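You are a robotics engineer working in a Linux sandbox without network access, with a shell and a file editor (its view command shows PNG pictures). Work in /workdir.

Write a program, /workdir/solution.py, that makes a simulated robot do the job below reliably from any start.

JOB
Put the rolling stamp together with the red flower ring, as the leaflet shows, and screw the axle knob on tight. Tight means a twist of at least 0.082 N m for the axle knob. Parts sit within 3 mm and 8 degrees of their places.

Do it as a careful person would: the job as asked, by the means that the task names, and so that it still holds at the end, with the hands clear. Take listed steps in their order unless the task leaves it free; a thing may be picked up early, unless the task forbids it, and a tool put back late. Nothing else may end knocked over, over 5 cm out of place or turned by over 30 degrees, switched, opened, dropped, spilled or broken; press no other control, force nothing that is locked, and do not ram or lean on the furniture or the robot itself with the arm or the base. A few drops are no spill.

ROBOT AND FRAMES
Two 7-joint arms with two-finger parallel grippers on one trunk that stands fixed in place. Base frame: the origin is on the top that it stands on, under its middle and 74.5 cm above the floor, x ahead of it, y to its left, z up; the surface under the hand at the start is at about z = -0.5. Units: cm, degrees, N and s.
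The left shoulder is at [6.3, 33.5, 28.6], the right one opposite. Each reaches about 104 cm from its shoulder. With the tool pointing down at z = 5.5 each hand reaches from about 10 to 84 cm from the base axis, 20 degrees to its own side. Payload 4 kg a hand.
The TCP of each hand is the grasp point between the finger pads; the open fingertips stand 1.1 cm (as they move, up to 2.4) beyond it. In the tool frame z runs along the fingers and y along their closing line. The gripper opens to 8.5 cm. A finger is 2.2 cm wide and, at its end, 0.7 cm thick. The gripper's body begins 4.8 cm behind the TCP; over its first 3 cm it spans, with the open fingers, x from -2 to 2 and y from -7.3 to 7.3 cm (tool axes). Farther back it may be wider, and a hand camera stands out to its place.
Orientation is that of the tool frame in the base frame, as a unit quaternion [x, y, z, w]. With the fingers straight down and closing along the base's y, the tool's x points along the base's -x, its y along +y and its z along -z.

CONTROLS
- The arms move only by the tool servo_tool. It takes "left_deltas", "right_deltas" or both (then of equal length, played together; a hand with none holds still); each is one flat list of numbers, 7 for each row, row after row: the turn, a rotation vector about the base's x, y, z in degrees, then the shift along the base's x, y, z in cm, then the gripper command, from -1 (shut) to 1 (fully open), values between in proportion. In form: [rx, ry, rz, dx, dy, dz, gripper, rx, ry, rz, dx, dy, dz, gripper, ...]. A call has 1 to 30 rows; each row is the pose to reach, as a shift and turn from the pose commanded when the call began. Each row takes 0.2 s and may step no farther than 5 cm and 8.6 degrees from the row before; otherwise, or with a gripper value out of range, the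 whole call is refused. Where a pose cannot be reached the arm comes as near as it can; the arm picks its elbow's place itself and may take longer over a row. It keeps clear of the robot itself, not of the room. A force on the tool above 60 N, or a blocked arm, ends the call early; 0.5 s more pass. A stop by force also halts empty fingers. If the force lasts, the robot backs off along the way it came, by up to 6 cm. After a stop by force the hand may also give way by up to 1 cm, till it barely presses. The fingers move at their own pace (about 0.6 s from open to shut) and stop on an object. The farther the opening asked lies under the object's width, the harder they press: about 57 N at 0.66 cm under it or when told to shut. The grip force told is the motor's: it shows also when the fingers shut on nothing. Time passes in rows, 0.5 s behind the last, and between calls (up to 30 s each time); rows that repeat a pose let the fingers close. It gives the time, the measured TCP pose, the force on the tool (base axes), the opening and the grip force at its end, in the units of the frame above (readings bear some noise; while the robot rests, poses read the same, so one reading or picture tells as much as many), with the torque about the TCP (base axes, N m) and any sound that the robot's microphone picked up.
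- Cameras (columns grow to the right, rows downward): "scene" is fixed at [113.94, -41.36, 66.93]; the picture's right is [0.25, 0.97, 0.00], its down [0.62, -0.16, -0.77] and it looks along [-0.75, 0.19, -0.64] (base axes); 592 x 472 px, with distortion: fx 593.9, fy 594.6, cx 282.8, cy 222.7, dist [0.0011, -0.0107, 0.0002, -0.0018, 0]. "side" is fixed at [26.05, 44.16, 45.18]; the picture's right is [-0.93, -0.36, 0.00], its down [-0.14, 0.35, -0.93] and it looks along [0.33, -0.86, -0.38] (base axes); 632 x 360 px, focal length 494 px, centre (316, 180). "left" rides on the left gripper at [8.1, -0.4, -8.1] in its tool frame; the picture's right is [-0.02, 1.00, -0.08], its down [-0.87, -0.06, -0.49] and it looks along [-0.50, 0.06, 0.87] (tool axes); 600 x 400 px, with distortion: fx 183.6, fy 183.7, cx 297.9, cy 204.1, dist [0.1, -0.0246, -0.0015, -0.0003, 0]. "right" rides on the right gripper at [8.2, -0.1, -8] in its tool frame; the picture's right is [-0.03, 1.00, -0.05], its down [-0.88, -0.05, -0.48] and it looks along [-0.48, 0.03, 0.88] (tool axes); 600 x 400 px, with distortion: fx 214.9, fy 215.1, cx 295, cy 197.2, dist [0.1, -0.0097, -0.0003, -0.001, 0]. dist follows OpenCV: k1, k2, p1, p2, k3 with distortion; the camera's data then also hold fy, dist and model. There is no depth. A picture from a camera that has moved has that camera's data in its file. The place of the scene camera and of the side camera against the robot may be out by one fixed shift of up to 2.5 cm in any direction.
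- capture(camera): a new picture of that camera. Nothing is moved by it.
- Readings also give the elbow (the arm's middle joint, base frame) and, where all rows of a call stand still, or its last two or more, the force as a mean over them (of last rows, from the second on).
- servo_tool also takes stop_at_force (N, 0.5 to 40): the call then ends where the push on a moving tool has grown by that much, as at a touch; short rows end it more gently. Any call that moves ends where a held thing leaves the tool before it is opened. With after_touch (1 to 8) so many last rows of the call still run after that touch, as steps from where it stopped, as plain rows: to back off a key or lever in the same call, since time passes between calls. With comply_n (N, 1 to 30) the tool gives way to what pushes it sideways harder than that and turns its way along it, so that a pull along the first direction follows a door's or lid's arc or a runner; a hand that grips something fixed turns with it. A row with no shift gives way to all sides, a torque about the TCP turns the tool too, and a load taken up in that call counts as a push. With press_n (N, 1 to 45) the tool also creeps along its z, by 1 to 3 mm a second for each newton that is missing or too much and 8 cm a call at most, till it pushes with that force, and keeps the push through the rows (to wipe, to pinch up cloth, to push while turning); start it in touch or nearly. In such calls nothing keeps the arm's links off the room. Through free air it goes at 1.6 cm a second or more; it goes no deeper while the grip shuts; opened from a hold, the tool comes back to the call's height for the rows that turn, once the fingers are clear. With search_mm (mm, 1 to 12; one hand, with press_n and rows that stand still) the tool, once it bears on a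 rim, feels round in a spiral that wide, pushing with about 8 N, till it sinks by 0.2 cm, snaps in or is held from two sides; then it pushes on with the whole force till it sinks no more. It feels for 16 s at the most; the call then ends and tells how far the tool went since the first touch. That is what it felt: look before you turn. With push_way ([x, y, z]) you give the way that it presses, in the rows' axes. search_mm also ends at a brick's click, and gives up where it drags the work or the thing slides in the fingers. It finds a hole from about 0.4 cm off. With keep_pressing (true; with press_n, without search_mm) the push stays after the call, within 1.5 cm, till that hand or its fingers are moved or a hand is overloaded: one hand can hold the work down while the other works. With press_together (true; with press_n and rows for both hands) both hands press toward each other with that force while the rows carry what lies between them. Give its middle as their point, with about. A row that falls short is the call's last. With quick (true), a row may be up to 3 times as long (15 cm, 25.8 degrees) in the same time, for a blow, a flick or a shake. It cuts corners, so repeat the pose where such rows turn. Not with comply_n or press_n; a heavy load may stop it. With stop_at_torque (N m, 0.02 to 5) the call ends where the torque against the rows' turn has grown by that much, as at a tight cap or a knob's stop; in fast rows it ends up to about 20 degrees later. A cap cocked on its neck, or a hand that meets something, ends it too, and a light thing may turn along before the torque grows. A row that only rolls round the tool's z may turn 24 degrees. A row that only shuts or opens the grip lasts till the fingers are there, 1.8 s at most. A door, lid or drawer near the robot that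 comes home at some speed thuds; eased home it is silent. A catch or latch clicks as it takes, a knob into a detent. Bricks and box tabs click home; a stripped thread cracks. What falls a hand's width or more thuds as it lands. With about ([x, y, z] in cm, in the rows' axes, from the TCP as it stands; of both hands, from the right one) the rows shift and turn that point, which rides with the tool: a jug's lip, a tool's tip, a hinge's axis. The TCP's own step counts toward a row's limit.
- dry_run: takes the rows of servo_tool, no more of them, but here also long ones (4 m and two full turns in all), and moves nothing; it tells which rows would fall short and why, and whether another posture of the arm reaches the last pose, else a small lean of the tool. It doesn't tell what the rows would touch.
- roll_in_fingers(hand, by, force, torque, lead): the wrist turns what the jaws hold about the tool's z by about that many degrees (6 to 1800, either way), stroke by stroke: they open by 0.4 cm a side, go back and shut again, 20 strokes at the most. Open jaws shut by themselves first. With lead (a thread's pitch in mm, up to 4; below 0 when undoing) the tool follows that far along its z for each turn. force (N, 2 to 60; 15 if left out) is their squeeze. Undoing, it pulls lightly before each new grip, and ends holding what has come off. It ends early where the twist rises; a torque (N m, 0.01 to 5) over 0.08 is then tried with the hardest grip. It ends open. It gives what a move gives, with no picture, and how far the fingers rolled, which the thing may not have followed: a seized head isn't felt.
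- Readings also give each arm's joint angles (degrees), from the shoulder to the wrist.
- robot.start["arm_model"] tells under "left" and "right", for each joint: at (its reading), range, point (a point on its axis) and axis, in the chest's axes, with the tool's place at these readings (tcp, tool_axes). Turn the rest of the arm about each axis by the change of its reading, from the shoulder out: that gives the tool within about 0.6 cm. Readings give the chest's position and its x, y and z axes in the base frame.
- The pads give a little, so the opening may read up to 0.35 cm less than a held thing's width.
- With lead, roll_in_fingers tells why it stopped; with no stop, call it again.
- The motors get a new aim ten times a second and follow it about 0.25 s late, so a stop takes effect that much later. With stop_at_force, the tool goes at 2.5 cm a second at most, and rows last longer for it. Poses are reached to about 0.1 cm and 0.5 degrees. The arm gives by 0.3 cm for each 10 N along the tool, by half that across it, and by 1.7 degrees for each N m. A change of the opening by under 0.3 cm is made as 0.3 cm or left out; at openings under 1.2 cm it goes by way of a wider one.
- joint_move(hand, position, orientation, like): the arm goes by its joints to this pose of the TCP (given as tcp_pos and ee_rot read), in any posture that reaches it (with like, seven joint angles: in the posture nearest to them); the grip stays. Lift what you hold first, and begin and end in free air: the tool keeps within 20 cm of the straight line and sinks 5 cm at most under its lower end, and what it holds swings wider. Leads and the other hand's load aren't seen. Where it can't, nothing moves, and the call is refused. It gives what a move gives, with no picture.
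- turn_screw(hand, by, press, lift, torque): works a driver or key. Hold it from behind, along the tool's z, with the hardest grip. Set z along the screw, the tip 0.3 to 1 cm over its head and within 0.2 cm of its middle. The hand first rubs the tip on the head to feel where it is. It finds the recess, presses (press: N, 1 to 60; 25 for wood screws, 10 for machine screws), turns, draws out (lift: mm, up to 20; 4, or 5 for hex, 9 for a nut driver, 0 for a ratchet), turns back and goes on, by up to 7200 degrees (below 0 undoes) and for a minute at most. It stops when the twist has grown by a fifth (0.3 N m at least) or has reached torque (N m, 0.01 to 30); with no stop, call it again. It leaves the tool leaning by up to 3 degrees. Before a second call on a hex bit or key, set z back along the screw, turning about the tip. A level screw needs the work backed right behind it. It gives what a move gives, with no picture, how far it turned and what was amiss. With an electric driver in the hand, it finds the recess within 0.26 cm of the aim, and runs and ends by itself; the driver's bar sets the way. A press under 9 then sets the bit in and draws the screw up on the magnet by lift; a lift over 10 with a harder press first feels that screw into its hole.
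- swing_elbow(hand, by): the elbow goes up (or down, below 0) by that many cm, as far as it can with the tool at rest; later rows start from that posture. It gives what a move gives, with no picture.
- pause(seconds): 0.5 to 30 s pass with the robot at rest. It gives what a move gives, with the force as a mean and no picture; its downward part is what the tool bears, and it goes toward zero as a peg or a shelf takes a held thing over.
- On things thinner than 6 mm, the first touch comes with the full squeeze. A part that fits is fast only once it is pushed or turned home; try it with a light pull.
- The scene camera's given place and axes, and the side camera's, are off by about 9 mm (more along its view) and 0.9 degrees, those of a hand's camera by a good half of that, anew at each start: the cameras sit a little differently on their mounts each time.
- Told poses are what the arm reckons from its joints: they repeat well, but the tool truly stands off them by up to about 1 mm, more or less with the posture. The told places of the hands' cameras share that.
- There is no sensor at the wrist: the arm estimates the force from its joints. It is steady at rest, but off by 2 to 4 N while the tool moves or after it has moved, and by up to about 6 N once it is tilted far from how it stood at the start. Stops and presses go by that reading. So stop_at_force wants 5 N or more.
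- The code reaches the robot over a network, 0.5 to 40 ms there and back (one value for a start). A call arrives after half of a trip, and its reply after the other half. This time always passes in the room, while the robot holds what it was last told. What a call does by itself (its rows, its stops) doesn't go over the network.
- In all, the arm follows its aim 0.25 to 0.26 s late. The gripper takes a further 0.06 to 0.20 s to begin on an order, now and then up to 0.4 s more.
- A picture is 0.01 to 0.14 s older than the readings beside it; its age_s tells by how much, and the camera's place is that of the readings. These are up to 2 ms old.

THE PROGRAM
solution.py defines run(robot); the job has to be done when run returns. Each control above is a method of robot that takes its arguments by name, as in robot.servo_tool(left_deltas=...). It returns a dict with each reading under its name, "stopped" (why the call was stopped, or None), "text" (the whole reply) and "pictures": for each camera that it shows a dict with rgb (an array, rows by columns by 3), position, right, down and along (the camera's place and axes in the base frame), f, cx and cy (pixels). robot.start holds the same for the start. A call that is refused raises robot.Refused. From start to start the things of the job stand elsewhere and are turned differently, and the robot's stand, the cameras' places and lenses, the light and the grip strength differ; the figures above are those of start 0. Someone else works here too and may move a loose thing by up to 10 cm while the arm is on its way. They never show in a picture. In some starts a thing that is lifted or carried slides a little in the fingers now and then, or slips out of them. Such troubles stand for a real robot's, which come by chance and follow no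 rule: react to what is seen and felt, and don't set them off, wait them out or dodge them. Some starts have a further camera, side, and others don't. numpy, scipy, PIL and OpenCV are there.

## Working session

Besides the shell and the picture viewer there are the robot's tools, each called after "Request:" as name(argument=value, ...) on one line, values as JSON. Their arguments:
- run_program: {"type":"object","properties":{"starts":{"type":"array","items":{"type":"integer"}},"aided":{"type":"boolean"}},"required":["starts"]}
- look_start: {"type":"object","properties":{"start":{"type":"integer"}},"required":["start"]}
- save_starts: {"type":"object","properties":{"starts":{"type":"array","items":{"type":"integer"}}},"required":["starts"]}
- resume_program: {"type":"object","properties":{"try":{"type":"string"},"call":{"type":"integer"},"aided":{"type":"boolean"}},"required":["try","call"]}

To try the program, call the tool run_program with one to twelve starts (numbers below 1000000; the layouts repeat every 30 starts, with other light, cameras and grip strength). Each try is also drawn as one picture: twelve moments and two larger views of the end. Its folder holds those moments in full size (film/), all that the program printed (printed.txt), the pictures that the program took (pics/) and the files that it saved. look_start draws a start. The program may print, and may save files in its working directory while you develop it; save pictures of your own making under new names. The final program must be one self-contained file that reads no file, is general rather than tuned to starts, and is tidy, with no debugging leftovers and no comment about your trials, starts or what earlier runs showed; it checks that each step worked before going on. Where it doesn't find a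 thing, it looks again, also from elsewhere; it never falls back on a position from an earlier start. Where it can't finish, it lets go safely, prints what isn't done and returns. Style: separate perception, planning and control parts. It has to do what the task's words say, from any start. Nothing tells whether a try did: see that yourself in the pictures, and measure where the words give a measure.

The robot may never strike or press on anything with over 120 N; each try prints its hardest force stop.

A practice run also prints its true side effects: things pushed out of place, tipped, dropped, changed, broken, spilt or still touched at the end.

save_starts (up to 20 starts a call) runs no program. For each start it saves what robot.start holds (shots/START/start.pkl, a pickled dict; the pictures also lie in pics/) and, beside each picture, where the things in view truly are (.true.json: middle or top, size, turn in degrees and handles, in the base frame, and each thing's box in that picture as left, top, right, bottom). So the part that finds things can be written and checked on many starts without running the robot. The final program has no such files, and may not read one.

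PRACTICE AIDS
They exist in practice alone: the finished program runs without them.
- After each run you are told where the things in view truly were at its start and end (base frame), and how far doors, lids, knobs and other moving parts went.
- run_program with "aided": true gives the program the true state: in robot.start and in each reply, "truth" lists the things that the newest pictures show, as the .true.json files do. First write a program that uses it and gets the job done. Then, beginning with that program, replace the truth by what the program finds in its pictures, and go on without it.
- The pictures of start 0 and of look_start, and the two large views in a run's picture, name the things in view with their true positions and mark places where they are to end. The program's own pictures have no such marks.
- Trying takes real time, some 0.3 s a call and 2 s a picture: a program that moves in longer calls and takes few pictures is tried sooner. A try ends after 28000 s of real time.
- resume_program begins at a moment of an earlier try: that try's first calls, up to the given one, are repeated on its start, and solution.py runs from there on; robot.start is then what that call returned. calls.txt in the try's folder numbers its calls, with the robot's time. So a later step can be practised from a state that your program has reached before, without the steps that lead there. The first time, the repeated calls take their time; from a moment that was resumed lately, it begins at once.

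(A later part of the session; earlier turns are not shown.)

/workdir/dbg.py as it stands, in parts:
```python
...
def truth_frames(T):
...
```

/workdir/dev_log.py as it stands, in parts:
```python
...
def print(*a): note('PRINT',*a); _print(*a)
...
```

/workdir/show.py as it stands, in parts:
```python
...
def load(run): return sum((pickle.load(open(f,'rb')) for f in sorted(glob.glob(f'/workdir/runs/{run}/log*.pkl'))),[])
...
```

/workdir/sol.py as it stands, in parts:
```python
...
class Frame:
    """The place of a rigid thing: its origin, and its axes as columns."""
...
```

Request:
run_program(starts=[0,11], aided=true)

```text
start 0: the program ran to its end; ended at 499 s after 266 calls; force stops 0; side effects: none; picture: runs/023_start0/film.png
truly, at the start (base frame, cm): roller handle middle [52.4, -22.5, 3.5], turned 109.0 degrees; spacer middle [66.9, -46.3, 0.7], turned 84.0 degrees; roller drum middle [34.6, -14.4, 1.7], turned -53.0 degrees; flower ring middle [42.9, -33.2, 1.5], turned -170.0 degrees; side disc middle [25.9, -19.9, 0.8], turned 165.0 degrees; axle knob middle [67.2, -32.6, 0.8], turned -97.0 degrees; rolling stamp leaflet middle [33.9, -54.2, 12.7], turned 137.0 degrees; dot ring middle [57.4, -48.9, 1.5], turned 130.0 degrees; project board middle [51.9, -31.4, -0.2], turned 130.0 degrees
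truly, at the end (base frame, cm): roller handle middle [52.5, -22.9, 3.5], turned 109.0 degrees; spacer middle [55.1, -30.1, 1.2], turned 126.0 degrees; roller drum middle [55.1, -30.1, 3.2], turned -67.0 degrees; flower ring middle [55.1, -30.2, 3.4], turned -141.0 degrees; side disc middle [55.1, -30.1, 5.4], turned 162.0 degrees; axle knob middle [55.0, -30.1, 6.7], turned -80.0 degrees; rolling stamp leaflet middle [34.0, -53.9, 12.7], turned 137.0 degrees; dot ring middle [57.4, -48.9, 1.5], turned 130.0 degrees; project board middle [51.9, -31.4, -0.2], turned 130.0 degrees
The stamp is put together; its knob stands a twist of about 0.24 N m.
calls 266 pics 51 clock 498.9 real 911

start 11: the program ran to its end; ended at 614 s after 393 calls; force stops 0; side effects: none; picture: runs/023_start11/film.png
truly, at the start (base frame, cm): roller handle middle [60.6, -5.8, 3.8], turned -132.0 degrees; spacer middle [85.8, -18.7, 1.0], turned 36.0 degrees; roller drum middle [67.1, -22.1, 2.0], turned 153.0 degrees; flower ring middle [48.5, 2.5, 1.8], turned 110.0 degrees; side disc middle [43.6, -3.9, 1.1], turned -137.0 degrees; axle knob middle [82.8, -16.2, 1.1], turned -141.0 degrees; rolling stamp leaflet middle [41.8, -40.7, 13.0], turned 150.0 degrees; project board middle [66.0, -18.7, 0.1], turned 142.0 degrees; dot ring middle [75.1, -34.7, 1.8], turned 142.0 degrees
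truly, at the end (base frame, cm): roller handle middle [54.9, -7.2, 3.8], turned -161.0 degrees; spacer middle [62.2, -4.7, 1.5], turned 151.0 degrees; roller drum middle [62.1, -4.7, 3.5], turned -143.0 degrees; flower ring middle [65.9, -5.7, 3.3], turned 96.0 degrees; side disc middle [51.4, -18.0, 1.1], turned -161.0 degrees; axle knob middle [82.8, -16.2, 1.1], turned -141.0 degrees; rolling stamp leaflet middle [41.8, -40.7, 13.0], turned 150.0 degrees; project board middle [66.0, -18.7, 0.1], turned 142.0 degrees
the handle was not found; trying again
the handle was not found; trying again
the handle was not found; trying again
the handle was not found; trying again
the handle was not found; trying again
the handle was not found; trying again
the handle was not found; trying again
the handle was not found. Not done: putting on the side disc, putting on the axle knob, screwing the axle knob tight.
calls 393 pics 139 clock 614.3 real 672
```

```bash
cd /workdir && for r in 023_start0 023_start11; do n=$(grep -n "measure flower ring" runs/$r/trace.txt | head -1| cut -d: -f1); tail -n +$n runs/$r/trace.txt | cut -c1-170 | awk '/SITS flower/{print; exit} {print}' | grep -v " pic "; echo; done; python - <<'E'
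from show import *
L=load('023_start0'); last=None
for e in L:
    t=e['truth'].get('rolling stamp leaflet')
    if t and t['centre']!=last: print(e['n'],e['stack'],t['centre'],t['yaw']); last=t['centre']
    if t: seen=e['n']
print(Frame(*L[-1]['leaflet']).at,Frame(*L[-1]['leaflet']).yaw, [truth_frames(e['truth'])['rolling stamp leaflet'].at for e in L if 'rolling stamp leaflet' in e['truth']][0])
print([e['n'] for e in L if 'rolling stamp leaflet' in e['truth']])
E
```

```text
   measure flower ring (array([ 42.8 , -33.22,   0.19]), 0, array([-0.1 , -0.02, -0.01]))
86 r t 169.4 ['take_upright', 'take'] [42.83, -30.99, 5.4] F [-0.1, 2.1, 0.6] T 0.03 w 2.36 0.1  []
87 r t 171.1 ['take_upright', 'take'] [42.84, -31.01, 3.93] F [-0.1, 2.1, 1.6] T 0.12 w 2.36 0.1  []
88 r t 172.6 ['close_on', 'set_jaws'] [42.85, -31.01, 3.94] F [-0.1, 2.2, 1.9] T 0.13 w 0.72 56.1  []
   taken flower ring [0.34 0.15] true (array([ 0.1 ,  0.06, -0.01]), 0)
90 r t 174.8 ['look_from', 'travel'] [47.71, -33.64, 15.83] F [0.2, 1.5, 0.5] T 0.01 w 0.72 57.1  []
   hold flower ring [-0.047  2.23   3.747] px [ 0.33 -0.03] 0.78 true (array([ 0.05,  0.01, -0.02]), 0)
   axle (array([ 54.94, -29.66,   0.19]), np.float64(109.7), array([ 0.05,  0.07, -0.01]))
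92 r t 176.7 ['look_from', 'travel'] [53.95, -27.68, 11.53] F [0.1, 0.4, 0.5] T 0.09 w 0.72 57.1  []
   hold flower ring [-0.047  2.23   3.747] px [0.76 0.27] 0.73 true (array([ 0.07,  0.09, -0.02]), 0)
94 r t 178.0 ['mount', 'thread_on'] [53.9, -27.72, 8.85] F [1.3, 1.1, 0.8] T 0.05 w 0.72 56.4  []
95 r t 180.3 ['mount', 'thread_on'] [53.94, -27.74, 7.99] F [1.6, 0.9, 0.4] T 0.08 w 0.72 57.1  []
   TAP flower ring ok [0.008 0.068 4.05 ] [1.6 0.9 0.4]
96 r t 181.4 ['mount', 'thread_on'] [53.93, -27.73, 7.34] F [1.6, 1.0, 1.0] T 0.09 w 0.72 56.2  []
97 r t 183.0 ['release', 'set_jaws'] [53.93, -27.73, 7.34] F [1.5, 0.6, 1.4] T 0.05 w 1.8 0.1  []
98 r t 183.9 ['release', 'rise'] [53.94, -27.69, 8.88] F [-0.1, 2.7, 1.2] T 0.08 w 1.8 0.1  []
99 r t 185.0 ['release', 'rise'] [53.88, -27.71, 12.17] F [0.1, 1.1, 1.0] T 0.03 w 1.8 0.1  []
100 r t 186.7 ['look_from', 'travel'] [47.25, -32.33, 15.81] F [0.2, 0.0, 0.2] T 0.02 w 1.8 0.1  []
   axle (array([ 55.16, -30.06,   0.19]), np.float64(110.0), array([-0.06,  0.03, -0.01]))
102 r t 188.6 ['sits', 'travel'] [55.2, -30.07, 11.53] F [1.2, 1.4, 1.7] T 0.11 w 4.6 0.1  []
103 r t 192.8 ['mount', 'sits'] [55.17, -30.05, 6.85] F [0.5, 1.7, 3.0] T 0.08 w 4.6 0.2 stopped in row 19 (right hand): the force on the tool changed by as mu []
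   PRESS gap -0.03 {'stop_at_force': 8}
104 r t 193.8 ['sits', 'rise'] [55.2, -30.09, 8.37] F [0.8, 0.9, 0.1] T 0.03 w 4.6 0.1  []
105 r t 194.9 ['sits', 'rise'] [55.15, -30.01, 12.21] F [0.1, 0.6, 1.3] T -0.1 w 4.6 0.0  []
   SITS flower ring True

   measure flower ring (array([48.45,  2.52,  0.48]), 0, array([-0.05,  0.02, -0.02]))
105 r t 194.4 ['take_upright', 'take'] [47.71, 0.43, 5.66] F [0.3, 0.7, -1.7] T 0.21 w 2.36 0.0  []
106 r t 196.1 ['take_upright', 'take'] [47.73, 0.41, 4.17] F [0.5, 0.0, -2.7] T 0.13 w 2.36 0.1  []
107 r t 197.6 ['close_on', 'set_jaws'] [47.73, 0.41, 4.18] F [0.6, -0.1, -2.6] T 0.14 w 0.72 82.4  []
   taken flower ring [0.39 2.23] true (array([-0.06, -0.01, -0.02]), 0)
109 r t 201.0 ['look_from', 'travel'] [61.97, -12.72, 16.14] F [0.2, 1.9, -1.0] T 0.05 w 0.72 82.5  []
   hold flower ring [0.048 2.23  3.704] px [-0.16  0.67] 0.71 true (array([-0.1 ,  0.02, -0.06]), 0)
   axle (array([63.17, -4.57,  0.48]), np.float64(-161.4), array([ 0.04,  0.04, -0.02]))
111 r t 202.9 ['look_from', 'travel'] [60.99, -4.32, 11.82] F [0.0, -0.3, -1.5] T 0.0 w 0.72 82.5  []
   hold flower ring [0.048 2.23  3.704] px [0.37 0.51] 0.74 true (array([-0.1 ,  0.01, -0.08]), 0)
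113 r t 204.2 ['mount', 'thread_on'] [60.97, -4.36, 9.04] F [-0.2, 1.0, -3.4] T 0.07 w 0.72 82.3  []
114 r t 206.6 ['mount', 'thread_on'] [60.97, -4.17, 8.58] F [-0.8, 0.2, -3.9] T 0.07 w 0.72 82.1 stopped in row 9 (right hand): the force on the tool changed by as muc []
   TAP flower ring BLOCKED [0.117 0.006 4.402] [-0.8  0.2 -3.9]
115 r t 207.5 ['mount', 'thread_on'] [60.97, -4.34, 9.12] F [0.5, 0.7, -3.0] T -0.12 w 0.72 82.1  []
116 r t 209.8 ['mount', 'thread_on'] [60.97, -4.3, 8.25] F [1.0, -0.3, -1.5] T 0.15 w 0.72 82.8  []
   TAP flower ring ok [-0.012  0.025  4.072] [ 1.  -0.3 -1.5]
117 r t 210.9 ['mount', 'thread_on'] [60.97, -4.28, 7.62] F [1.2, 0.3, -2.4] T 0.19 w 0.72 82.3  []
118 r t 212.4 ['release', 'set_jaws'] [60.97, -4.28, 7.61] F [1.2, 0.2, -2.5] T 0.19 w 1.8 0.1  []
119 r t 213.3 ['release', 'rise'] [60.97, -4.27, 9.15] F [-1.1, 1.3, -2.4] T -0.08 w 1.8 0.1  []
120 r t 214.5 ['release', 'rise'] [61.0, -4.3, 12.54] F [1.1, 0.8, -0.6] T 0.02 w 1.8 0.0  []
121 r t 216.4 ['look_from', 'travel'] [61.95, -12.69, 16.21] F [-1.4, 0.8, -3.1] T -0.06 w 1.8 0.2  []
   axle (array([63.62, -4.93,  0.48]), np.float64(-161.5), array([-0.04,  0.06, -0.02]))
123 r t 218.3 ['sits', 'travel'] [63.62, -4.9, 11.8] F [0.4, 2.3, -1.9] T 0.02 w 4.6 0.1  []
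124 r t 221.8 ['mount', 'sits'] [63.82, -4.93, 8.46] F [0.4, 0.3, 0.8] T -0.02 w 4.6 0.4 stopped in row 15 (right hand): the force on the tool changed by as mu []
   PRESS gap 1.29 {'stop_at_force': 8}
125 r t 223.8 ['mount', 'sits'] [64.26, -4.93, 8.25] F [0.7, -0.3, 0.5] T 0.11 w 4.6 0.6 stopped in row 7 (right hand): the force on the tool changed by as muc []
   PRESS gap 1.08 {'stop_at_force': 14}
126 r t 225.9 ['mount', 'sits'] [63.8, -4.9, 7.22] F [1.5, -0.1, 11.5] T 0.18 w 4.64 3.6  []
   PRESS gap 0.05 {'stop_at_force': 25}
127 r t 226.8 ['sits', 'rise'] [63.53, -4.93, 7.84] F [-0.9, 1.3, -1.5] T 0.02 w 4.6 0.2  []
128 r t 227.9 ['sits', 'rise'] [63.51, -4.89, 12.39] F [0.3, 1.1, 0.1] T 0.08 w 4.6 0.1  []
   SITS flower ring True

3 ['_run_module_as_main', '_run_code', 'find_table'] [33.9, -54.2, 12.7] 137.0
261 ['_run_code', 'tighten_knob', 'sits', 'look_from'] [33.9, -54.0, 12.7] 137.0
[ 40.88389352 -47.00792001  -0.50715136] 135.90614855057152 [ 40.48128417 -47.14243678  -0.5       ]
[3, 6, 9, 11, 13, 15, 17, 19, 21, 23, 25, 27, 29, 31, 33, 35, 37, 41, 43, 45, 53, 59, 61, 65, 67, 69, 77, 83, 85, 89, 91, 93, 101, 107, 109, 113, 120, 122, 128, 130, 138, 144, 146, 150, 152, 154, 160, 166, 171, 261]
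```

```bash
cd /workdir && ls && wc -l src/*.py && cat src/a_head.py src/b_things.py && cat ed.py build.py dev_log.py
```

```text
__pycache__
build.py
dbg.py
dev_collect.py
dev_log.py
devlib.py
ed.py
lay.py
meas.pkl
meas.py
mont.py
pics
runs
shots
show.py
sol.py
solution.py
src
start0
t1.py
t10.py
t2.py
t3.py
t4.py
t5.py
t6.py
t7.py
t8.py
t9.py
v
   93 src/a_head.py
   92 src/b_things.py
  311 src/c_vision.py
  238 src/d_search.py
  345 src/e_planning.py
   94 src/g_control.py
  388 src/h_job.py
 1561 total
"""Put the rolling stamp together with the red flower ring and screw its axle knob tight.

Units are cm, degrees, N and N m, in the robot's base frame unless said otherwise.
The parts of this file: things (what is known of them), perception, planning, control, the job.
"""
import contextlib
import copy
import itertools
from dataclasses import dataclass, field, replace

import cv2
import numpy as np
from scipy.ndimage import map_coordinates
from scipy.optimize import least_squares
from scipy.spatial.transform import Rotation

UP = np.array([0.0, 0.0, 1.0])


class Trouble(Exception):
    """A step did not work out."""


def vec(*values):
    return np.array(values, float)


def norm(v):
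    return np.linalg.norm(v, axis=-1)


def way(angle):
    """The level unit vector at this angle from the x axis."""
    return vec(np.cos(np.radians(angle)), np.sin(np.radians(angle)), 0)


def bearing(v):
    return np.degrees(np.arctan2(v[1], v[0]))


def wrap(angle):
    return (angle + 180) % 360 - 180


def circle(radius, count=48):
    angles = np.linspace(0, 2 * np.pi, count, endpoint=False)
    return radius * np.stack([np.cos(angles), np.sin(angles), 0 * angles], -1)


def turn(rotation_vector):
    return cv2.Rodrigues(np.radians(np.asarray(rotation_vector, float)))[0]


def turn_vector(matrix):
    return Rotation.from_matrix(matrix).as_rotvec(degrees=True)


def angle_between(a, b):
    return np.degrees(np.arccos(np.clip(a @ b / norm(a) / norm(b), -1, 1)))


@dataclass(frozen=True)
class Frame:
    """The place of a rigid thing: its origin, and its axes as columns."""
    at: np.ndarray
    axes: np.ndarray = field(default_factory=lambda: np.eye(3))

    @staticmethod
    def level(at, yaw=0.0):
        return Frame(np.array(at, float), turn(yaw * UP))

    @property
    def yaw(self):
        return bearing(self.axes[:, 0])

    @property
    def tilt(self):
        return angle_between(self.axes[:, 2], UP)

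    def out(self, points):
        return np.asarray(points) @ self.axes.T + self.at

    def into(self, points):
        return (np.asarray(points) - self.at) @ self.axes

    def shifted(self, by):
        return Frame(self.at + by, self.axes)

    def inverse(self):
        return Frame(-self.at @ self.axes, self.axes.T)

    def __matmul__(self, other):
        return Frame(self.out(other.at), self.axes @ other.axes)


# ======================================================================================
# Things
# ======================================================================================

@dataclass(frozen=True)
class Shape:
    """A body in its own frame (z up from the middle of its foot).

    tubes: (outer radius, bore radius, bottom, top), round about z.
    bars: (x from, x to, half width, bottom, top, corner radius), along x.
    sheets: (half length, half width) of a flat top at z = 0.
    """
    tubes: tuple = ()
    bars: tuple = ()
    sheets: tuple = ()

    @property
    def radius(self):
        return max(tube[0] for tube in self.tubes)

    @property
    def height(self):
        return max((tube[3] for tube in self.tubes), default=0.0)

    def raised(self, by):
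        return Shape(tuple((r, bore, z0 + by, z1 + by) for r, bore, z0, z1 in self.tubes))

    def __add__(self, other):
        return Shape(self.tubes + other.tubes, self.bars + other.bars)

    def rim_points(self):
        """Points round the outside of its tubes and bars."""
        return np.vstack([circle(r, 12) + z * UP for r, _, *heights in self.tubes for z in heights]
                         + [list(itertools.product(np.linspace(x0, x1, 7), (-half, half), (z0, z1)))
                            for x0, x1, half, z0, z1, _ in self.bars])


@dataclass(frozen=True)
class Part:
    name: str
    shape: Shape
    tint: tuple             # of its top: log red and log blue over green, log brightness, their spread
    seat: float = 0.0       # height of its foot above the handle's when it is in place
    width: float = 0.0      # where the fingers take it
    tips: float = 0.0       # height of the fingertips above its foot
    squeeze: float = 0.0    # how far under its width the jaws are set
    along: float = 0.0      # how far from its axis, along x, it is taken
    aside: float = 0.0      # how far from its axis, along the closing line; the soft ring is taken by its wall


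AXLE_RADIUS, AXLE_TOP, THREAD_PITCH = 0.4, 6.65, 0.125
AXLE_FACE = Shape(((0.32, 0, AXLE_TOP - 0.05, AXLE_TOP),))
HANDLE = Part('handle', Shape(((2.2, 0, 0, 0.5), (AXLE_RADIUS, 0, 0.5, AXLE_TOP)),
                              ((1.9, 6.5, 1.1, 0, 0.5, 0.0), (6.5, 17.5, 1.4, 0, 3.2, 0.6))),
              (-0.47, -0.04, 4.8, 1.1), width=2.8, tips=0.7, squeeze=0.6, along=9.5)
SPACER = Part('spacer', Shape(((1.06, 0.46, 0, 1.0),)), (0.16, -0.58, 5.0, 1.4), 0.5, 2.12, 0.27, 0.45)
DRUM = Part('drum', Shape(((2.43, 0, 0, 0.4), (2.1, 0.43, 0.4, 3.1))), (0.14, -0.29, 5.2, 0.9), 1.5, 4.2, 1.4, 0.45)
RING = Part('flower ring', Shape(((2.65, 2.15, 0, 2.6),)), (0.53, -0.15, 4.8, 1.1), 1.9, 0.8, 1.3, 0.8, aside=2.23)
DISC = Part('side disc', Shape(((2.44, 0, 0, 0.3), (1.1, 0.43, 0.3, 1.2))), (0.02, -0.06, 5.45, 0.9), 4.6, 2.2, 0.5, 0.45)
KNOB = Part('axle knob', Shape(((1.4, 0.4, 0, 1.3),)), (0.0, -0.03, 4.5, 0.9), 5.85, 2.8, 0.3, 0.45)
SPARE_RING = Part('dot ring', RING.shape, (0.0, -0.03, 5.0, 0.9))
ASSEMBLY_ORDER = (SPACER, DRUM, RING, DISC, KNOB)
LOOSE_THINGS = (HANDLE, SPARE_RING, *ASSEMBLY_ORDER)
TINT_SPREAD = vec(0.22, 0.33, 0.58)

BOARD_HALF, BOARD_THICKNESS = vec(27.5, 13.0), 0.7
BOARD = Shape(sheets=(tuple(BOARD_HALF),))
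LEAFLET_HALF_WIDTH, LEAFLET_LENGTH, LEAFLET_LEAN, LEAFLET_DEPTH = 21.0, 30.0, 28.0, 19.3
LEAFLET_PRINT = (   # dark spots on its face: cm to the right of its middle, and up from its foot
    (-19.3, 25.8), (-9.4, 25.8), (0.6, 25.8), (10.6, 25.8), (-19.3, 12.6), (-9.4, 12.6), (-1.7, 12.7),
    (18.4, 26.0), (-15, 19.2), (-13, 19.6), (-11.5, 19.9), (-5, 20.8), (5, 20.3), (14, 21), (16, 21),
    (-16.5, 2.0), (-13.5, 2.0), (-5.1, 7.7), (1.8, 6.8), (5, 7.3), (7, 7.6), (8.7, 7.9), (11.7, 6.6),
    (15, 6.6), (17, 6.6), (18.8, 6.6))


def posts(shape, place):
    """A thing as upright posts (x, y, radius, top)."""
    if place.tilt > 30:
        return [(*place.out(shape.height / 2 * UP)[:2], shape.radius + 0.6, place.at[2] + shape.radius + 0.5)]
    result = [(*place.at[:2], r, place.at[2] + top + r * np.sin(np.radians(place.tilt)))
              for r, _, _, top in shape.tubes]
    for x0, x1, half, _, top, _ in shape.bars:
        result += [(*place.out((x, 0, 0))[:2], half, place.at[2] + top)
                   for x in np.linspace(x0 + 1, x1 - 1, int(x1 - x0))]
    return result


def fingertip_reach(opening):
    """How far the fingertips stand beyond the TCP; they swing on links of 5.7 cm."""
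    return np.sqrt(5.7 ** 2 - ((opening - 1.3) / 2) ** 2) - 3.27
def sub(path, old, new, count=1):
    s=open(path).read()
    assert old in s, (path, old)
    open(path,'w').write(s.replace(old,new,count))
def between(path, a, b, new):
    s=open(path).read(); i=s.index(a); j=s.index(b,i+1) if b else len(s)
    open(path,'w').write(s[:i]+new+s[j:])
A,B,C,D,P,G,H=['/workdir/src/'+n+'.py' for n in 'a_head b_things c_vision d_search e_planning g_control h_job'.split()]
L='/workdir/dev_log.py'
import glob,sys
def source(upto='z'):
    return ''.join(open(f).read() for f in sorted(glob.glob('/workdir/src/[a-z]_*.py')) if f.split('/')[-1][0]<=upto)
if __name__=='__main__':
    s=source()
    if len(sys.argv)>1: s+=''.join('\n\n'+open('/workdir/'+a).read() for a in sys.argv[1:])
    open('/workdir/solution.py','w').write(s); open('/workdir/sol.py','w').write(source())
import pickle, time, traceback, os
_run=run
NAMES={'roller handle':HANDLE,'spacer':SPACER,'roller drum':DRUM,'flower ring':RING,'side disc':DISC,'axle knob':KNOB,'dot ring':SPARE_RING}
LOG=[]; TR={}; JOB=[None]; TXT=[]
def note(*a): TXT.append(' '.join(str(x) for x in a))
class Spy:
    def __init__(s,robot): s.r=robot; s.start=robot.start; s.Refused=robot.Refused; s.n=0; s.last=robot.start
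    def __getattr__(s,name):
        def call(**kw):
            r=getattr(s.r,name)(**kw); s.n+=1
            for t in r.get('truth',[]) or []: TR[t['name']]=t
            if name=='capture':
                j=JOB[0]; h=kw['camera']; a=j.worker if j.worker.side==h else j.helper
                LOG.append(dict(n=s.n,pic=r['pictures'][h],h=h,r={k:v for k,v in a.reading.items() if k not in('pictures','truth')},truth={t['name']:t for t in r.get('truth',[]) or []},
                    mount=a.mount.error.copy(),part=j.part and j.part.name,held=j.held and (j.held.at,j.held.axes),stack=[f.name for f in traceback.extract_stack()[:-1] if f.name not in('call','g','look','attempt','run','<module>')][-4:],
                    places=j.scene and {p.name:(f.at,f.axes) for p,f in j.scene.places.items()},stacked=j.scene and {p.name:z for p,z in j.scene.stacked.items()},board=j.scene and (j.scene.board.at,j.scene.board.axes),leaflet=j.scene and (j.scene.leaflet.at,j.scene.leaflet.axes)))
                note(s.n,'pic',LOG[-1]['stack'])
            elif name=='pause': s.last=r
            else:
                s.last=r; h='left' if 'left_deltas' in kw or kw.get('hand')=='left' else 'right'
                extra=[l for l in r['text'].split('\n') if not l.startswith(('clock','left_','right_','chest','left joints','right joints'))]
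                note(s.n,h[0],'t',r['clock'],[f.name for f in traceback.extract_stack()[:-1] if f.name not in('call','_call','_tap','_tap2','g','go','follow','attempt','run','<module>')][-2:],r[h+'_tcp_pos'],'F',r[h+'_force'],'T',r[h+'_torque'][2],'w',r[h+'_gripper_width'],r[h+'_gripper_force'],(r['stopped'] or '')[:70],[l for l in extra if 'sound' in l or 'hear' in l])
            return r
        return call
_init=Job.__init__
def init(self,robot): JOB[0]=self; _init(self,robot)
Job.__init__=init
_print=print
def print(*a): note('PRINT',*a); _print(*a)
def wrap_method(cls,name,after):
    f=getattr(cls,name)
    def g(self,*a,**k):
        r=f(self,*a,**k); after(self,r,*a); return r
    setattr(cls,name,g)
def true_at(part):
    for n,p in NAMES.items():
        if p is part and n in TR:
            t=TR[n]; at=vec(*t['centre'][:2],t['foot_top_z'][0])
            return at-(7.65*way(t['yaw']) if part is HANDLE else 0)
def _m(self,r,part,views):
    t=true_at(part); note('   measure',part.name,None if r is None else (r.at.round(2),round(r.tilt),None if t is None else (r.at-t).round(2)))
wrap_method(Scene,'measure',_m)
_match=match
def _ch(self,r,view):
    if self.part is not HANDLE:
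        s,b=match(self.part.shape,view.tool@self.held,view,1.0,0.3); note('   hold',self.part.name,self.held.at.round(3),'px',(s-self.held_mark).round(2),b and round(b,2),'true',true_held(self,view))
_check=Job.check_hold
def _ch2(self,view): _ch(self,None,view); _check(self,view)
Job.check_hold=_ch2
def run(robot):
    t=time.time(); s=Spy(robot)
    try: _run(s)
    except Exception: note(traceback.format_exc()); _print(traceback.format_exc().splitlines()[-1])
    finally:
        _print('calls',s.n,'pics',len(LOG),'clock',s.last['clock'],'real %.0f'%(time.time()-t))
        [pickle.dump(LOG[k:k+40],open('log%02d.pkl'%(k//40),'wb')) for k in range(0,len(LOG),40)]; open('trace.txt','w').write('\n'.join(TXT)+'\n')

def _tap(self,pose,step=3.0,settle=1,**k):
    r=_go(self,pose,step,settle,**k); j=JOB[0]
    if step==0.12:
        h=j.scene.places[HANDLE]; d=self.tool.out(j.held.at)-h.at; note('   TAP',j.part.name,'ok' if r and self.tool.at[2]<pose.at[2]+0.2 else 'BLOCKED',(turn(-pose.heading*UP)@d*(1,-1,1)).round(3),self._read('force'))
    return r
_go=Arm.go; Arm.go=_tap

def true_held(j,view):
    for n,p in NAMES.items():
        if p is j.part and n in LOG[-1]['truth']:
            t=LOG[-1]['truth'][n]; return (view.tool.into(vec(*t['centre']))-j.held.out(p.shape.height/2*UP)).round(2),t['tilt']
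def _tk(self,r,part):
    if part is not HANDLE: note('   taken',part.name,self.held_mark.round(2),'true',true_held(self,self.worker))
wrap_method(Job,'take',_tk)

def _ma(self,r,view):
    t=true_at(HANDLE); note('   axle',None if r is None else (r.at.round(2),round(r.yaw,1),None if t is None else (r.at-t).round(2)))
wrap_method(Scene,'measure_axle',_ma)
def _tn(self,r,*a): note('   TURN twist %.3f height %.2f'%(r,self.scene.stacked[KNOB]))
wrap_method(Job,'turn_knob',_tn)
def _st(self,r,part,*a): note('   SITS',part.name,r)
wrap_method(Job,'sits',_st)
def _tap2(self,pose,step=3.0,settle=1,**k):
    r=_tap(self,pose,step,settle,**k)
    if step==0.3 and k.get('stop_at_force',0)>=8: note('   PRESS gap %.2f'%(self.tool.at[2]-pose.at[2]-0.7),k)
    return r
Arm.go=_tap2
```

```bash
cd /workdir && cat src/h_job.py
```

```text
# ======================================================================================
# Control: the job
# ======================================================================================

SURVEY = (  # where along the board to look, and the swing and tilt of the hand for it
    (22, -50, 20), (22, 50, -10), (8, 70, 0), (8, 0, 30), (-8, 0, -20), (-8, -70, 0), (-22, -40, -10), (-22, 50, 20))
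TAP_OFFSETS = [np.zeros(3)] * 2 + [*circle(0.06, 6), *circle(0.12, 10), *circle(0.19, 14)]
SEAT_TOLERANCE = 0.3
TIGHT = 0.16    # twice the twist asked for, as the arm feels it only roughly


class Job:
    """The worker finds, fetches and mounts the parts; the helper holds the handle for the knob."""

    def __init__(self, robot):
        self.robot = robot
        self.worker, self.helper = Arm(robot, 'left'), Arm(robot, 'right')
        self.scene = None
        self.leaflet_doubt = 5.0
        self.part = self.held = None    # what the worker holds, and its place in the tool's frame
        self.held_mark = None           # where its outline lay in the picture when it was taken
        self.holding_handle = False

    def attempt(self, step, *arguments, tries=8):
        for remaining in reversed(range(tries)):
            try:
                return step(*arguments)
            except Trouble as trouble:
                self.let_go()
                if not remaining:
                    raise
                print(f'{trouble}; trying again')

    @property
    def floor(self):
        return self.scene.board.at[2]

    # ---- moving and looking ------------------------------------------------------------

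    def still_things(self, *left_out):
        trunk = [(0, 0, 8, 100)] + [(*arm.limb.shoulder[:2], 4.6, 20) for arm in (self.worker, self.helper)]
        scene = self.scene
        return Obstacles(self.floor, np.array(trunk + scene.posts(*left_out)), scene.leaflet, self.leaflet_doubt)

    def obstacles(self, arm, *left_out):
        other = self.helper if arm is self.worker else self.worker
        return self.still_things(*left_out).beside(other.limb, other.pose, other.opening)

    def load(self):
        """Points on what the worker holds, in the tool's frame."""
        return self.held.out(self.scene.shape(self.part).rim_points()) if self.part else np.zeros((0, 3))

    def travel(self, arm, goal, lowest=9.5):
        poses = route(arm.limb, arm.pose, goal, self.obstacles(arm), arm.opening, self.load(), lowest)
        if poses is None:
            raise Trouble(f'the {arm.side} hand has no clear way')
        if not arm.follow(poses, settle=2):
            raise Trouble(f"the {arm.side} hand did not arrive ({arm.reading['stopped']})")

    def look_from(self, pose):
        """The worker's view from a pose; it checks what is held and what has been moved."""
        self.travel(self.worker, pose, self.held.at[2] + 4 if self.part else 9.5)
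        view = self.worker.look()
        if self.part:
            self.check_hold(view)
            view.hide(view.tool.out(self.load()))
        self.scene.track(view)
        return view

    def look_round(self, sights, spot):
        """Views of points, each with a wish for the hand's swing and tilt."""
        worker, views = self.worker, []
        for point, *wish in sights:
            obstacles = self.obstacles(worker)
            pose = plan_look(worker.limb, point, spot, wish, obstacles, worker.opening)
            if pose and route(worker.limb, worker.pose, pose, obstacles, worker.opening, self.load()):
                views.append(self.look_from(pose))
        if not views:
            raise Trouble('there is nowhere to look from')
        return views

    # ---- finding the things ------------------------------------------------------------

    def find_table(self):
        """Find the board and the leaflet roughly; the arm nearer to the board becomes the worker."""
        arms = self.worker, self.helper
        views = [View(self.robot.start['pictures']['scene'])]
        for swing in (0, 20, -20):
            for arm in arms:
                arm.reset_posture(arm.limb.raised(arm.limb.rest.heading + swing, 50, 25))
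                views.append(arm.look())
            board, score = find_board(views)
            if score > 0.28:
                self.scene = Scene(board, find_leaflet(board, views))
                self.worker, self.helper = sorted(arms, key=lambda arm: arm.limb.distance(board.at))
                self.helper.go(self.helper.limb.rest)
                return
        raise Trouble('the board with the parts was not found')

    def survey(self):
        """Find all things, the board's height and how the worker's camera sits."""
        scene = self.scene
        scene.places = {}
        views = self.look_round([(scene.board.out((x, 0, 0)), *wish) for x, *wish in SURVEY], (2, 0, 16))
        found = scene.search(LOOSE_THINGS, Plan(scene.board, BOARD_HALF + 13, 0.15), views)
        places = {part: place for part, (place, _) in found.items()}
        for search in (1.8, 0.5):
            places = calibrate(self.worker.mount, places, views, search)
        level = np.median([place.at[2] for place in places.values()])
        board = scene.board.shifted((level - self.floor) * UP)
        scene.board, _ = fit(BOARD, board, views, (1.5, 1.5, 0.001, 0.001, 0.001, 1.5), search=1.6)
        scene.leaflet, self.leaflet_doubt = find_leaflet(scene.board, views), 1.0
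        scene.places = places
        for view in views:
            scene.track(view)

    def find_again(self, part):
        """Look for a part round where it was last, then over the whole board."""
        scene = self.scene
        last = Frame.level((*scene.places.get(part, self.worker.pose).at[:2], self.floor))
        near = [(last.at, swing, 10) for swing in (-70, 0, 70)]
        everywhere = [(scene.board.out((x, y, 0)), 0, 20) for x, y in itertools.product((24, 0, -24), (-9, 9))]
        for sights, plan in ((near, Plan(last, (16, 16), 0.15)), (everywhere, Plan(scene.board, BOARD_HALF + 20, 0.15))):
            views = self.look_round(sights, (4, 0, 16))
            place = scene.settle(part, scene.search([part], plan, views)[part][0], views)
            if place:
                scene.places[part] = place
                return
        raise Trouble(f'the {part.name} was not found')

    # ---- taking and putting down -------------------------------------------------------

    def locate(self, part):
        """Look at a part till the hand is over it and it is where it was expected; returns the grip."""
        scene, worker = self.scene, self.worker
        for _ in range(5):
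            expected = scene.places[part]
            options = grips(worker.limb, part, expected, scene, self.obstacles(worker, part))
            if not options:
                raise Trouble(f'the {part.name} is out of reach')
            grip, worker.opening = options[0], part.width + 1.6
            views = [self.look_from(pose) for pose in looks_before(grip, part, expected, self.floor)]
            if scene.places[part] is not expected:
                continue
            place = scene.measure(part, views)
            if place is None:
                self.find_again(part)
                continue
            scene.places[part] = place
            if norm(place.at - expected.at) < 0.8 and angle_between(place.axes[:, 2], expected.axes[:, 2]) < 7:
                heading = grip.heading + (wrap(place.yaw - expected.yaw) if part is HANDLE else 0)
                return gripping(part, place, heading, grip.tilt, scene)[0]
        raise Trouble(f'the {part.name} is not where it is seen')

    def take(self, part):
        worker, scene = self.worker, self.scene
        grip = self.locate(part)
        if not (worker.go(grip.shifted(1.5 * UP), step=1.5, settle=0)
                and worker.go(grip, step=0.4, settle=2, stop_at_force=8)):
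            raise Trouble(f'the fingers met something beside the {part.name}')
        worker.close_on(part)
        self.part, self.held = part, worker.tool.inverse() @ scene.places.pop(part)
        if part is not HANDLE:
            self.held = self.held.shifted((0, part.aside - self.held.at[1], 0))
            self.held_mark, _ = match(part.shape, worker.tool @ self.held, worker.look(), 0.3, least=0.3)

    def check_hold(self, view):
        if not self.worker.holds:
            raise Trouble(f'the {self.part.name} is no longer in the fingers')
        if self.part is not HANDLE:
            shift, _ = match(self.part.shape, view.tool @ self.held, view, 1.0, least=0.3)
            if norm(shift - self.held_mark) > 4.0:
                raise Trouble(f'the {self.part.name} has slid in the fingers')

    def put_down(self, pose):
        worker, part = self.worker, self.part
        self.travel(worker, pose.shifted(2.0 * UP), pose.at[2] - self.floor + 4)
        worker.go(pose, step=0.3, stop_at_force=6)
        place = worker.tool @ self.held
        self.scene.places[part] = Frame.level((*place.at[:2], self.scene.ground(place.at)), place.yaw)
        self.release()

    def release(self):
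        """Open and lift the worker's hand."""
        worker = self.worker
        worker.set_jaws(max(worker.opening, min(worker.width + 1.1, WIDE_OPEN)))
        self.part = self.held = None
        worker.rise(self.floor + 12)

    def lay_down(self):
        """Stand what the worker holds on a free spot of the board."""
        pose = plan_lay_down(self.worker.limb, self.part, self.held, self.scene, self.obstacles(self.worker))
        if pose is None:
            raise Trouble(f'there is no free spot for the {self.part.name}')
        self.put_down(pose)

    def take_upright(self, part):
        """Take a part so that its axis lies along the fingers, standing it elsewhere first if need be."""
        for _ in range(3):
            self.take(part)
            if angle_between(self.held.axes[:, 2], -UP) < 3 and self.worker.pose.tilt == 0:
                return
            self.lay_down()
        raise Trouble(f'the {part.name} cannot be taken from straight above')

    def let_go(self):
        """Empty both hands without harm, after a step went wrong."""
        worker = self.worker
        if self.part and worker.holds:
            try:
                return self.lay_down()
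            except Trouble:
                worker.go(worker.pose.at_height(self.floor), step=0.4, stop_at_force=6)
        if self.scene:
            self.release()
        if self.holding_handle:
            self.travel(worker, worker.limb.rest)
            self.free_handle()

    # ---- the handle --------------------------------------------------------------------

    def station(self):
        """The plan for working on the handle, which is first moved if both arms can't reach it."""
        scene, limbs = self.scene, (self.worker.limb, self.helper.limb)
        for _ in range(3):
            if HANDLE not in scene.places:
                self.find_again(HANDLE)
            station = plan_station(*limbs, scene.places[HANDLE], scene, self.still_things(HANDLE))
            if station:
                return station
            move = plan_relocation(*limbs, scene, self.still_things(HANDLE))
            if move is None:
                break
            self.take(HANDLE)
            self.put_down(carried_to(self.worker.limb, self.held, self.worker.pose, move[1]))
        raise Trouble('there is no place where both hands reach the handle')

    def measure_axle(self, station):
        """The handle's place, as exactly as the camera gives it from straight above."""
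        handle = self.scene.measure_axle(self.look_from(over_axle(station.handle, station.heading)))
        if handle is None:
            self.find_again(HANDLE)
            raise Trouble('the handle is not where it was')
        self.note_handle(handle, station)
        return handle

    def note_handle(self, handle, station):
        self.scene.places[HANDLE] = handle
        ends = (0, 0, 0), (HANDLE_END.along, 0, 0)
        if norm(handle.out(ends) - station.handle.out(ends)).max() > 1.5:
            raise Trouble('the handle has been moved')

    def hold_handle(self, station):
        helper, handle = self.helper, self.measure_axle(station)
        heading = station.hold.heading + wrap(handle.yaw - station.handle.yaw)
        hold, _ = gripping(HANDLE_END, handle, heading, station.hold.tilt, self.scene)
        helper.opening, self.holding_handle = HOLD_OPENING, True
        self.travel(helper, backed_off(station.hold))
        if not helper.go(hold, step=1.0, stop_at_force=9):
            raise Trouble('the fingers met something beside the handle')
        helper.close_on(HANDLE_END)

    def free_handle(self):
        helper = self.helper
        if helper.pose.at[2] < self.floor + 8:
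            helper.set_jaws(HOLD_OPENING)
            helper.go(backed_off(helper.pose), step=1.5)
        self.travel(helper, helper.limb.rest)
        self.holding_handle = False

    # ---- assembling --------------------------------------------------------------------

    def thread_on(self, station):
        """Tap the held part on the axle till it goes over it, and lower it to its seat."""
        worker, part, handle = self.worker, self.part, self.measure_axle(station)

        def foot_at(height, offset=0.0):
            return Pose.placing(self.held.at, handle.at + offset + height * UP, station.heading)

        self.look_from(foot_at(AXLE_TOP + 1.0))
        if part is KNOB:
            worker.go(foot_at(AXLE_TOP - 0.2), step=0.12, stop_at_force=6)
            return
        entry, lowest = AXLE_TOP, part.seat + 0.05
        if part is RING:    # it goes over the drum, as far as the finger inside it allows
            entry = DRUM.seat + DRUM.shape.height
            lowest = entry - RING.tips + 0.15
        for offset in TAP_OFFSETS:
            worker.go(foot_at(entry + 0.3, offset), step=1.0)
            below = foot_at(entry - 0.55, offset)
            if worker.go(below, step=0.12, stop_at_force=6) and worker.tool.at[2] < below.at[2] + 0.2:
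                worker.go(foot_at(lowest, offset), step=0.3, stop_at_force=7)
                return
        worker.go(foot_at(AXLE_TOP + 1.0), step=1.0)
        raise Trouble(f'the {part.name} does not go on')

    def sits(self, part):
        """Whether the topmost part is seen on the axle, and the fingertips feel its top at the right height."""
        worker, scene, station = self.worker, self.scene, self.station()
        handle = scene.measure_axle(self.look_from(over_axle(station.handle, station.heading)))
        if handle is None:
            return False
        self.note_handle(handle, station)
        worker.opening = max(2 * part.shape.tubes[-1][1] + 0.3, 1.4)
        tips = fingertip_reach(worker.opening) * UP
        on_top = Pose.placing(tips, handle.at + (scene.stacked[part] + part.shape.height) * UP, station.heading)
        self.travel(worker, Pose.placing(tips, handle.at + (AXLE_TOP + 2.5) * UP, station.heading))
        for force in (8, 14, 25):
            worker.go(on_top.shifted(-0.7 * UP), step=0.3, stop_at_force=force)
            gap = worker.tool.at[2] - on_top.at[2]
            if gap < SEAT_TOLERANCE:
                break
        worker.rise(self.floor + 12)
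        return abs(gap) < SEAT_TOLERANCE

    def mount(self, part):
        """Put a part on the axle; one that has slipped from the fingers is first sought there."""
        scene = self.scene
        if part in scene.places:
            station = self.station()
            self.take_upright(part)
            self.thread_on(station)
            self.release()
        scene.stacked[part] = AXLE_TOP if part is KNOB else part.seat
        if not self.sits(part):
            del scene.stacked[part]
            self.find_again(part)
            raise Trouble(f'the {part.name} is not on the axle')

    def knob_grip(self, heading):
        foot = self.scene.places[HANDLE].at + max(self.scene.stacked[KNOB], KNOB.seat) * UP
        return Pose.placing((fingertip_reach(KNOB.width) + KNOB.tips) * UP, foot, heading)

    def turn_knob(self, stroke, squeeze):
        """One stroke, following the thread down; returns the twist that the knob stood at its end."""
        worker, (first, last) = self.worker, stroke
        start = self.knob_grip(worker.pose.heading)
        worker.follow([start, *straight(start, self.knob_grip(first), turn_step=16)])
        worker.close_on(replace(KNOB, squeeze=squeeze))
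        if not worker.go(self.knob_grip(last), stop_at_torque=0.4):
            worker.go(self.knob_grip(worker.pose.heading - 6))      # a stop relaxes the twist
        self.scene.stacked[KNOB] -= (first - worker.pose.heading) / 360 * THREAD_PITCH
        gripped = worker.twist
        worker.set_jaws(KNOB.width + 1.0)
        return gripped - worker.twist

    def tighten_knob(self):
        """Turn the knob till it has stood the twist twice running."""
        worker, stacked, station = self.worker, self.scene.stacked, self.station()
        worker.opening = KNOB.width + 1.0
        self.hold_handle(station)
        handle = self.measure_axle(station)
        grip = self.knob_grip(station.heading)
        self.travel(worker, grip.shifted(2.5 * UP))
        if not worker.go(grip, step=0.4, stop_at_force=8):
            raise Trouble('the fingers met something beside the axle knob')
        twists = [0.0]
        while min(twists[-2:]) < TIGHT:
            overrun = KNOB.seat - stacked[KNOB]
            if overrun > 0.5 or len(twists) > 100:
                stacked[KNOB] = KNOB.seat
                raise Trouble('the axle knob does not come tight')
            twists.append(self.turn_knob(station.stroke, 0.3 if overrun < 0.15 else 0.6))
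        stacked[KNOB] = KNOB.seat
        worker.rise(self.floor + 12)
        self.travel(worker, over_axle(handle, station.heading))
        self.free_handle()
        if not self.sits(KNOB):
            raise Trouble('the axle knob sticks before it is home')
        print(f'The stamp is put together; its knob stands a twist of about {twists[-1]:.2f} N m.')


def run(robot):
    job = Job(robot)
    steps = [('finding the board', job.find_table), ('finding the parts', job.survey),
             *((f'putting on the {part.name}', job.mount, part) for part in ASSEMBLY_ORDER),
             ('screwing the axle knob tight', job.tighten_knob)]
    try:
        while steps:
            job.attempt(*steps[0][1:])
            steps.pop(0)
    except Trouble as trouble:
        print(f'{trouble}. Not done: {", ".join(step[0] for step in steps)}.')
    if job.scene:
        with contextlib.suppress(Trouble):
            job.travel(job.worker, job.worker.limb.rest)
```

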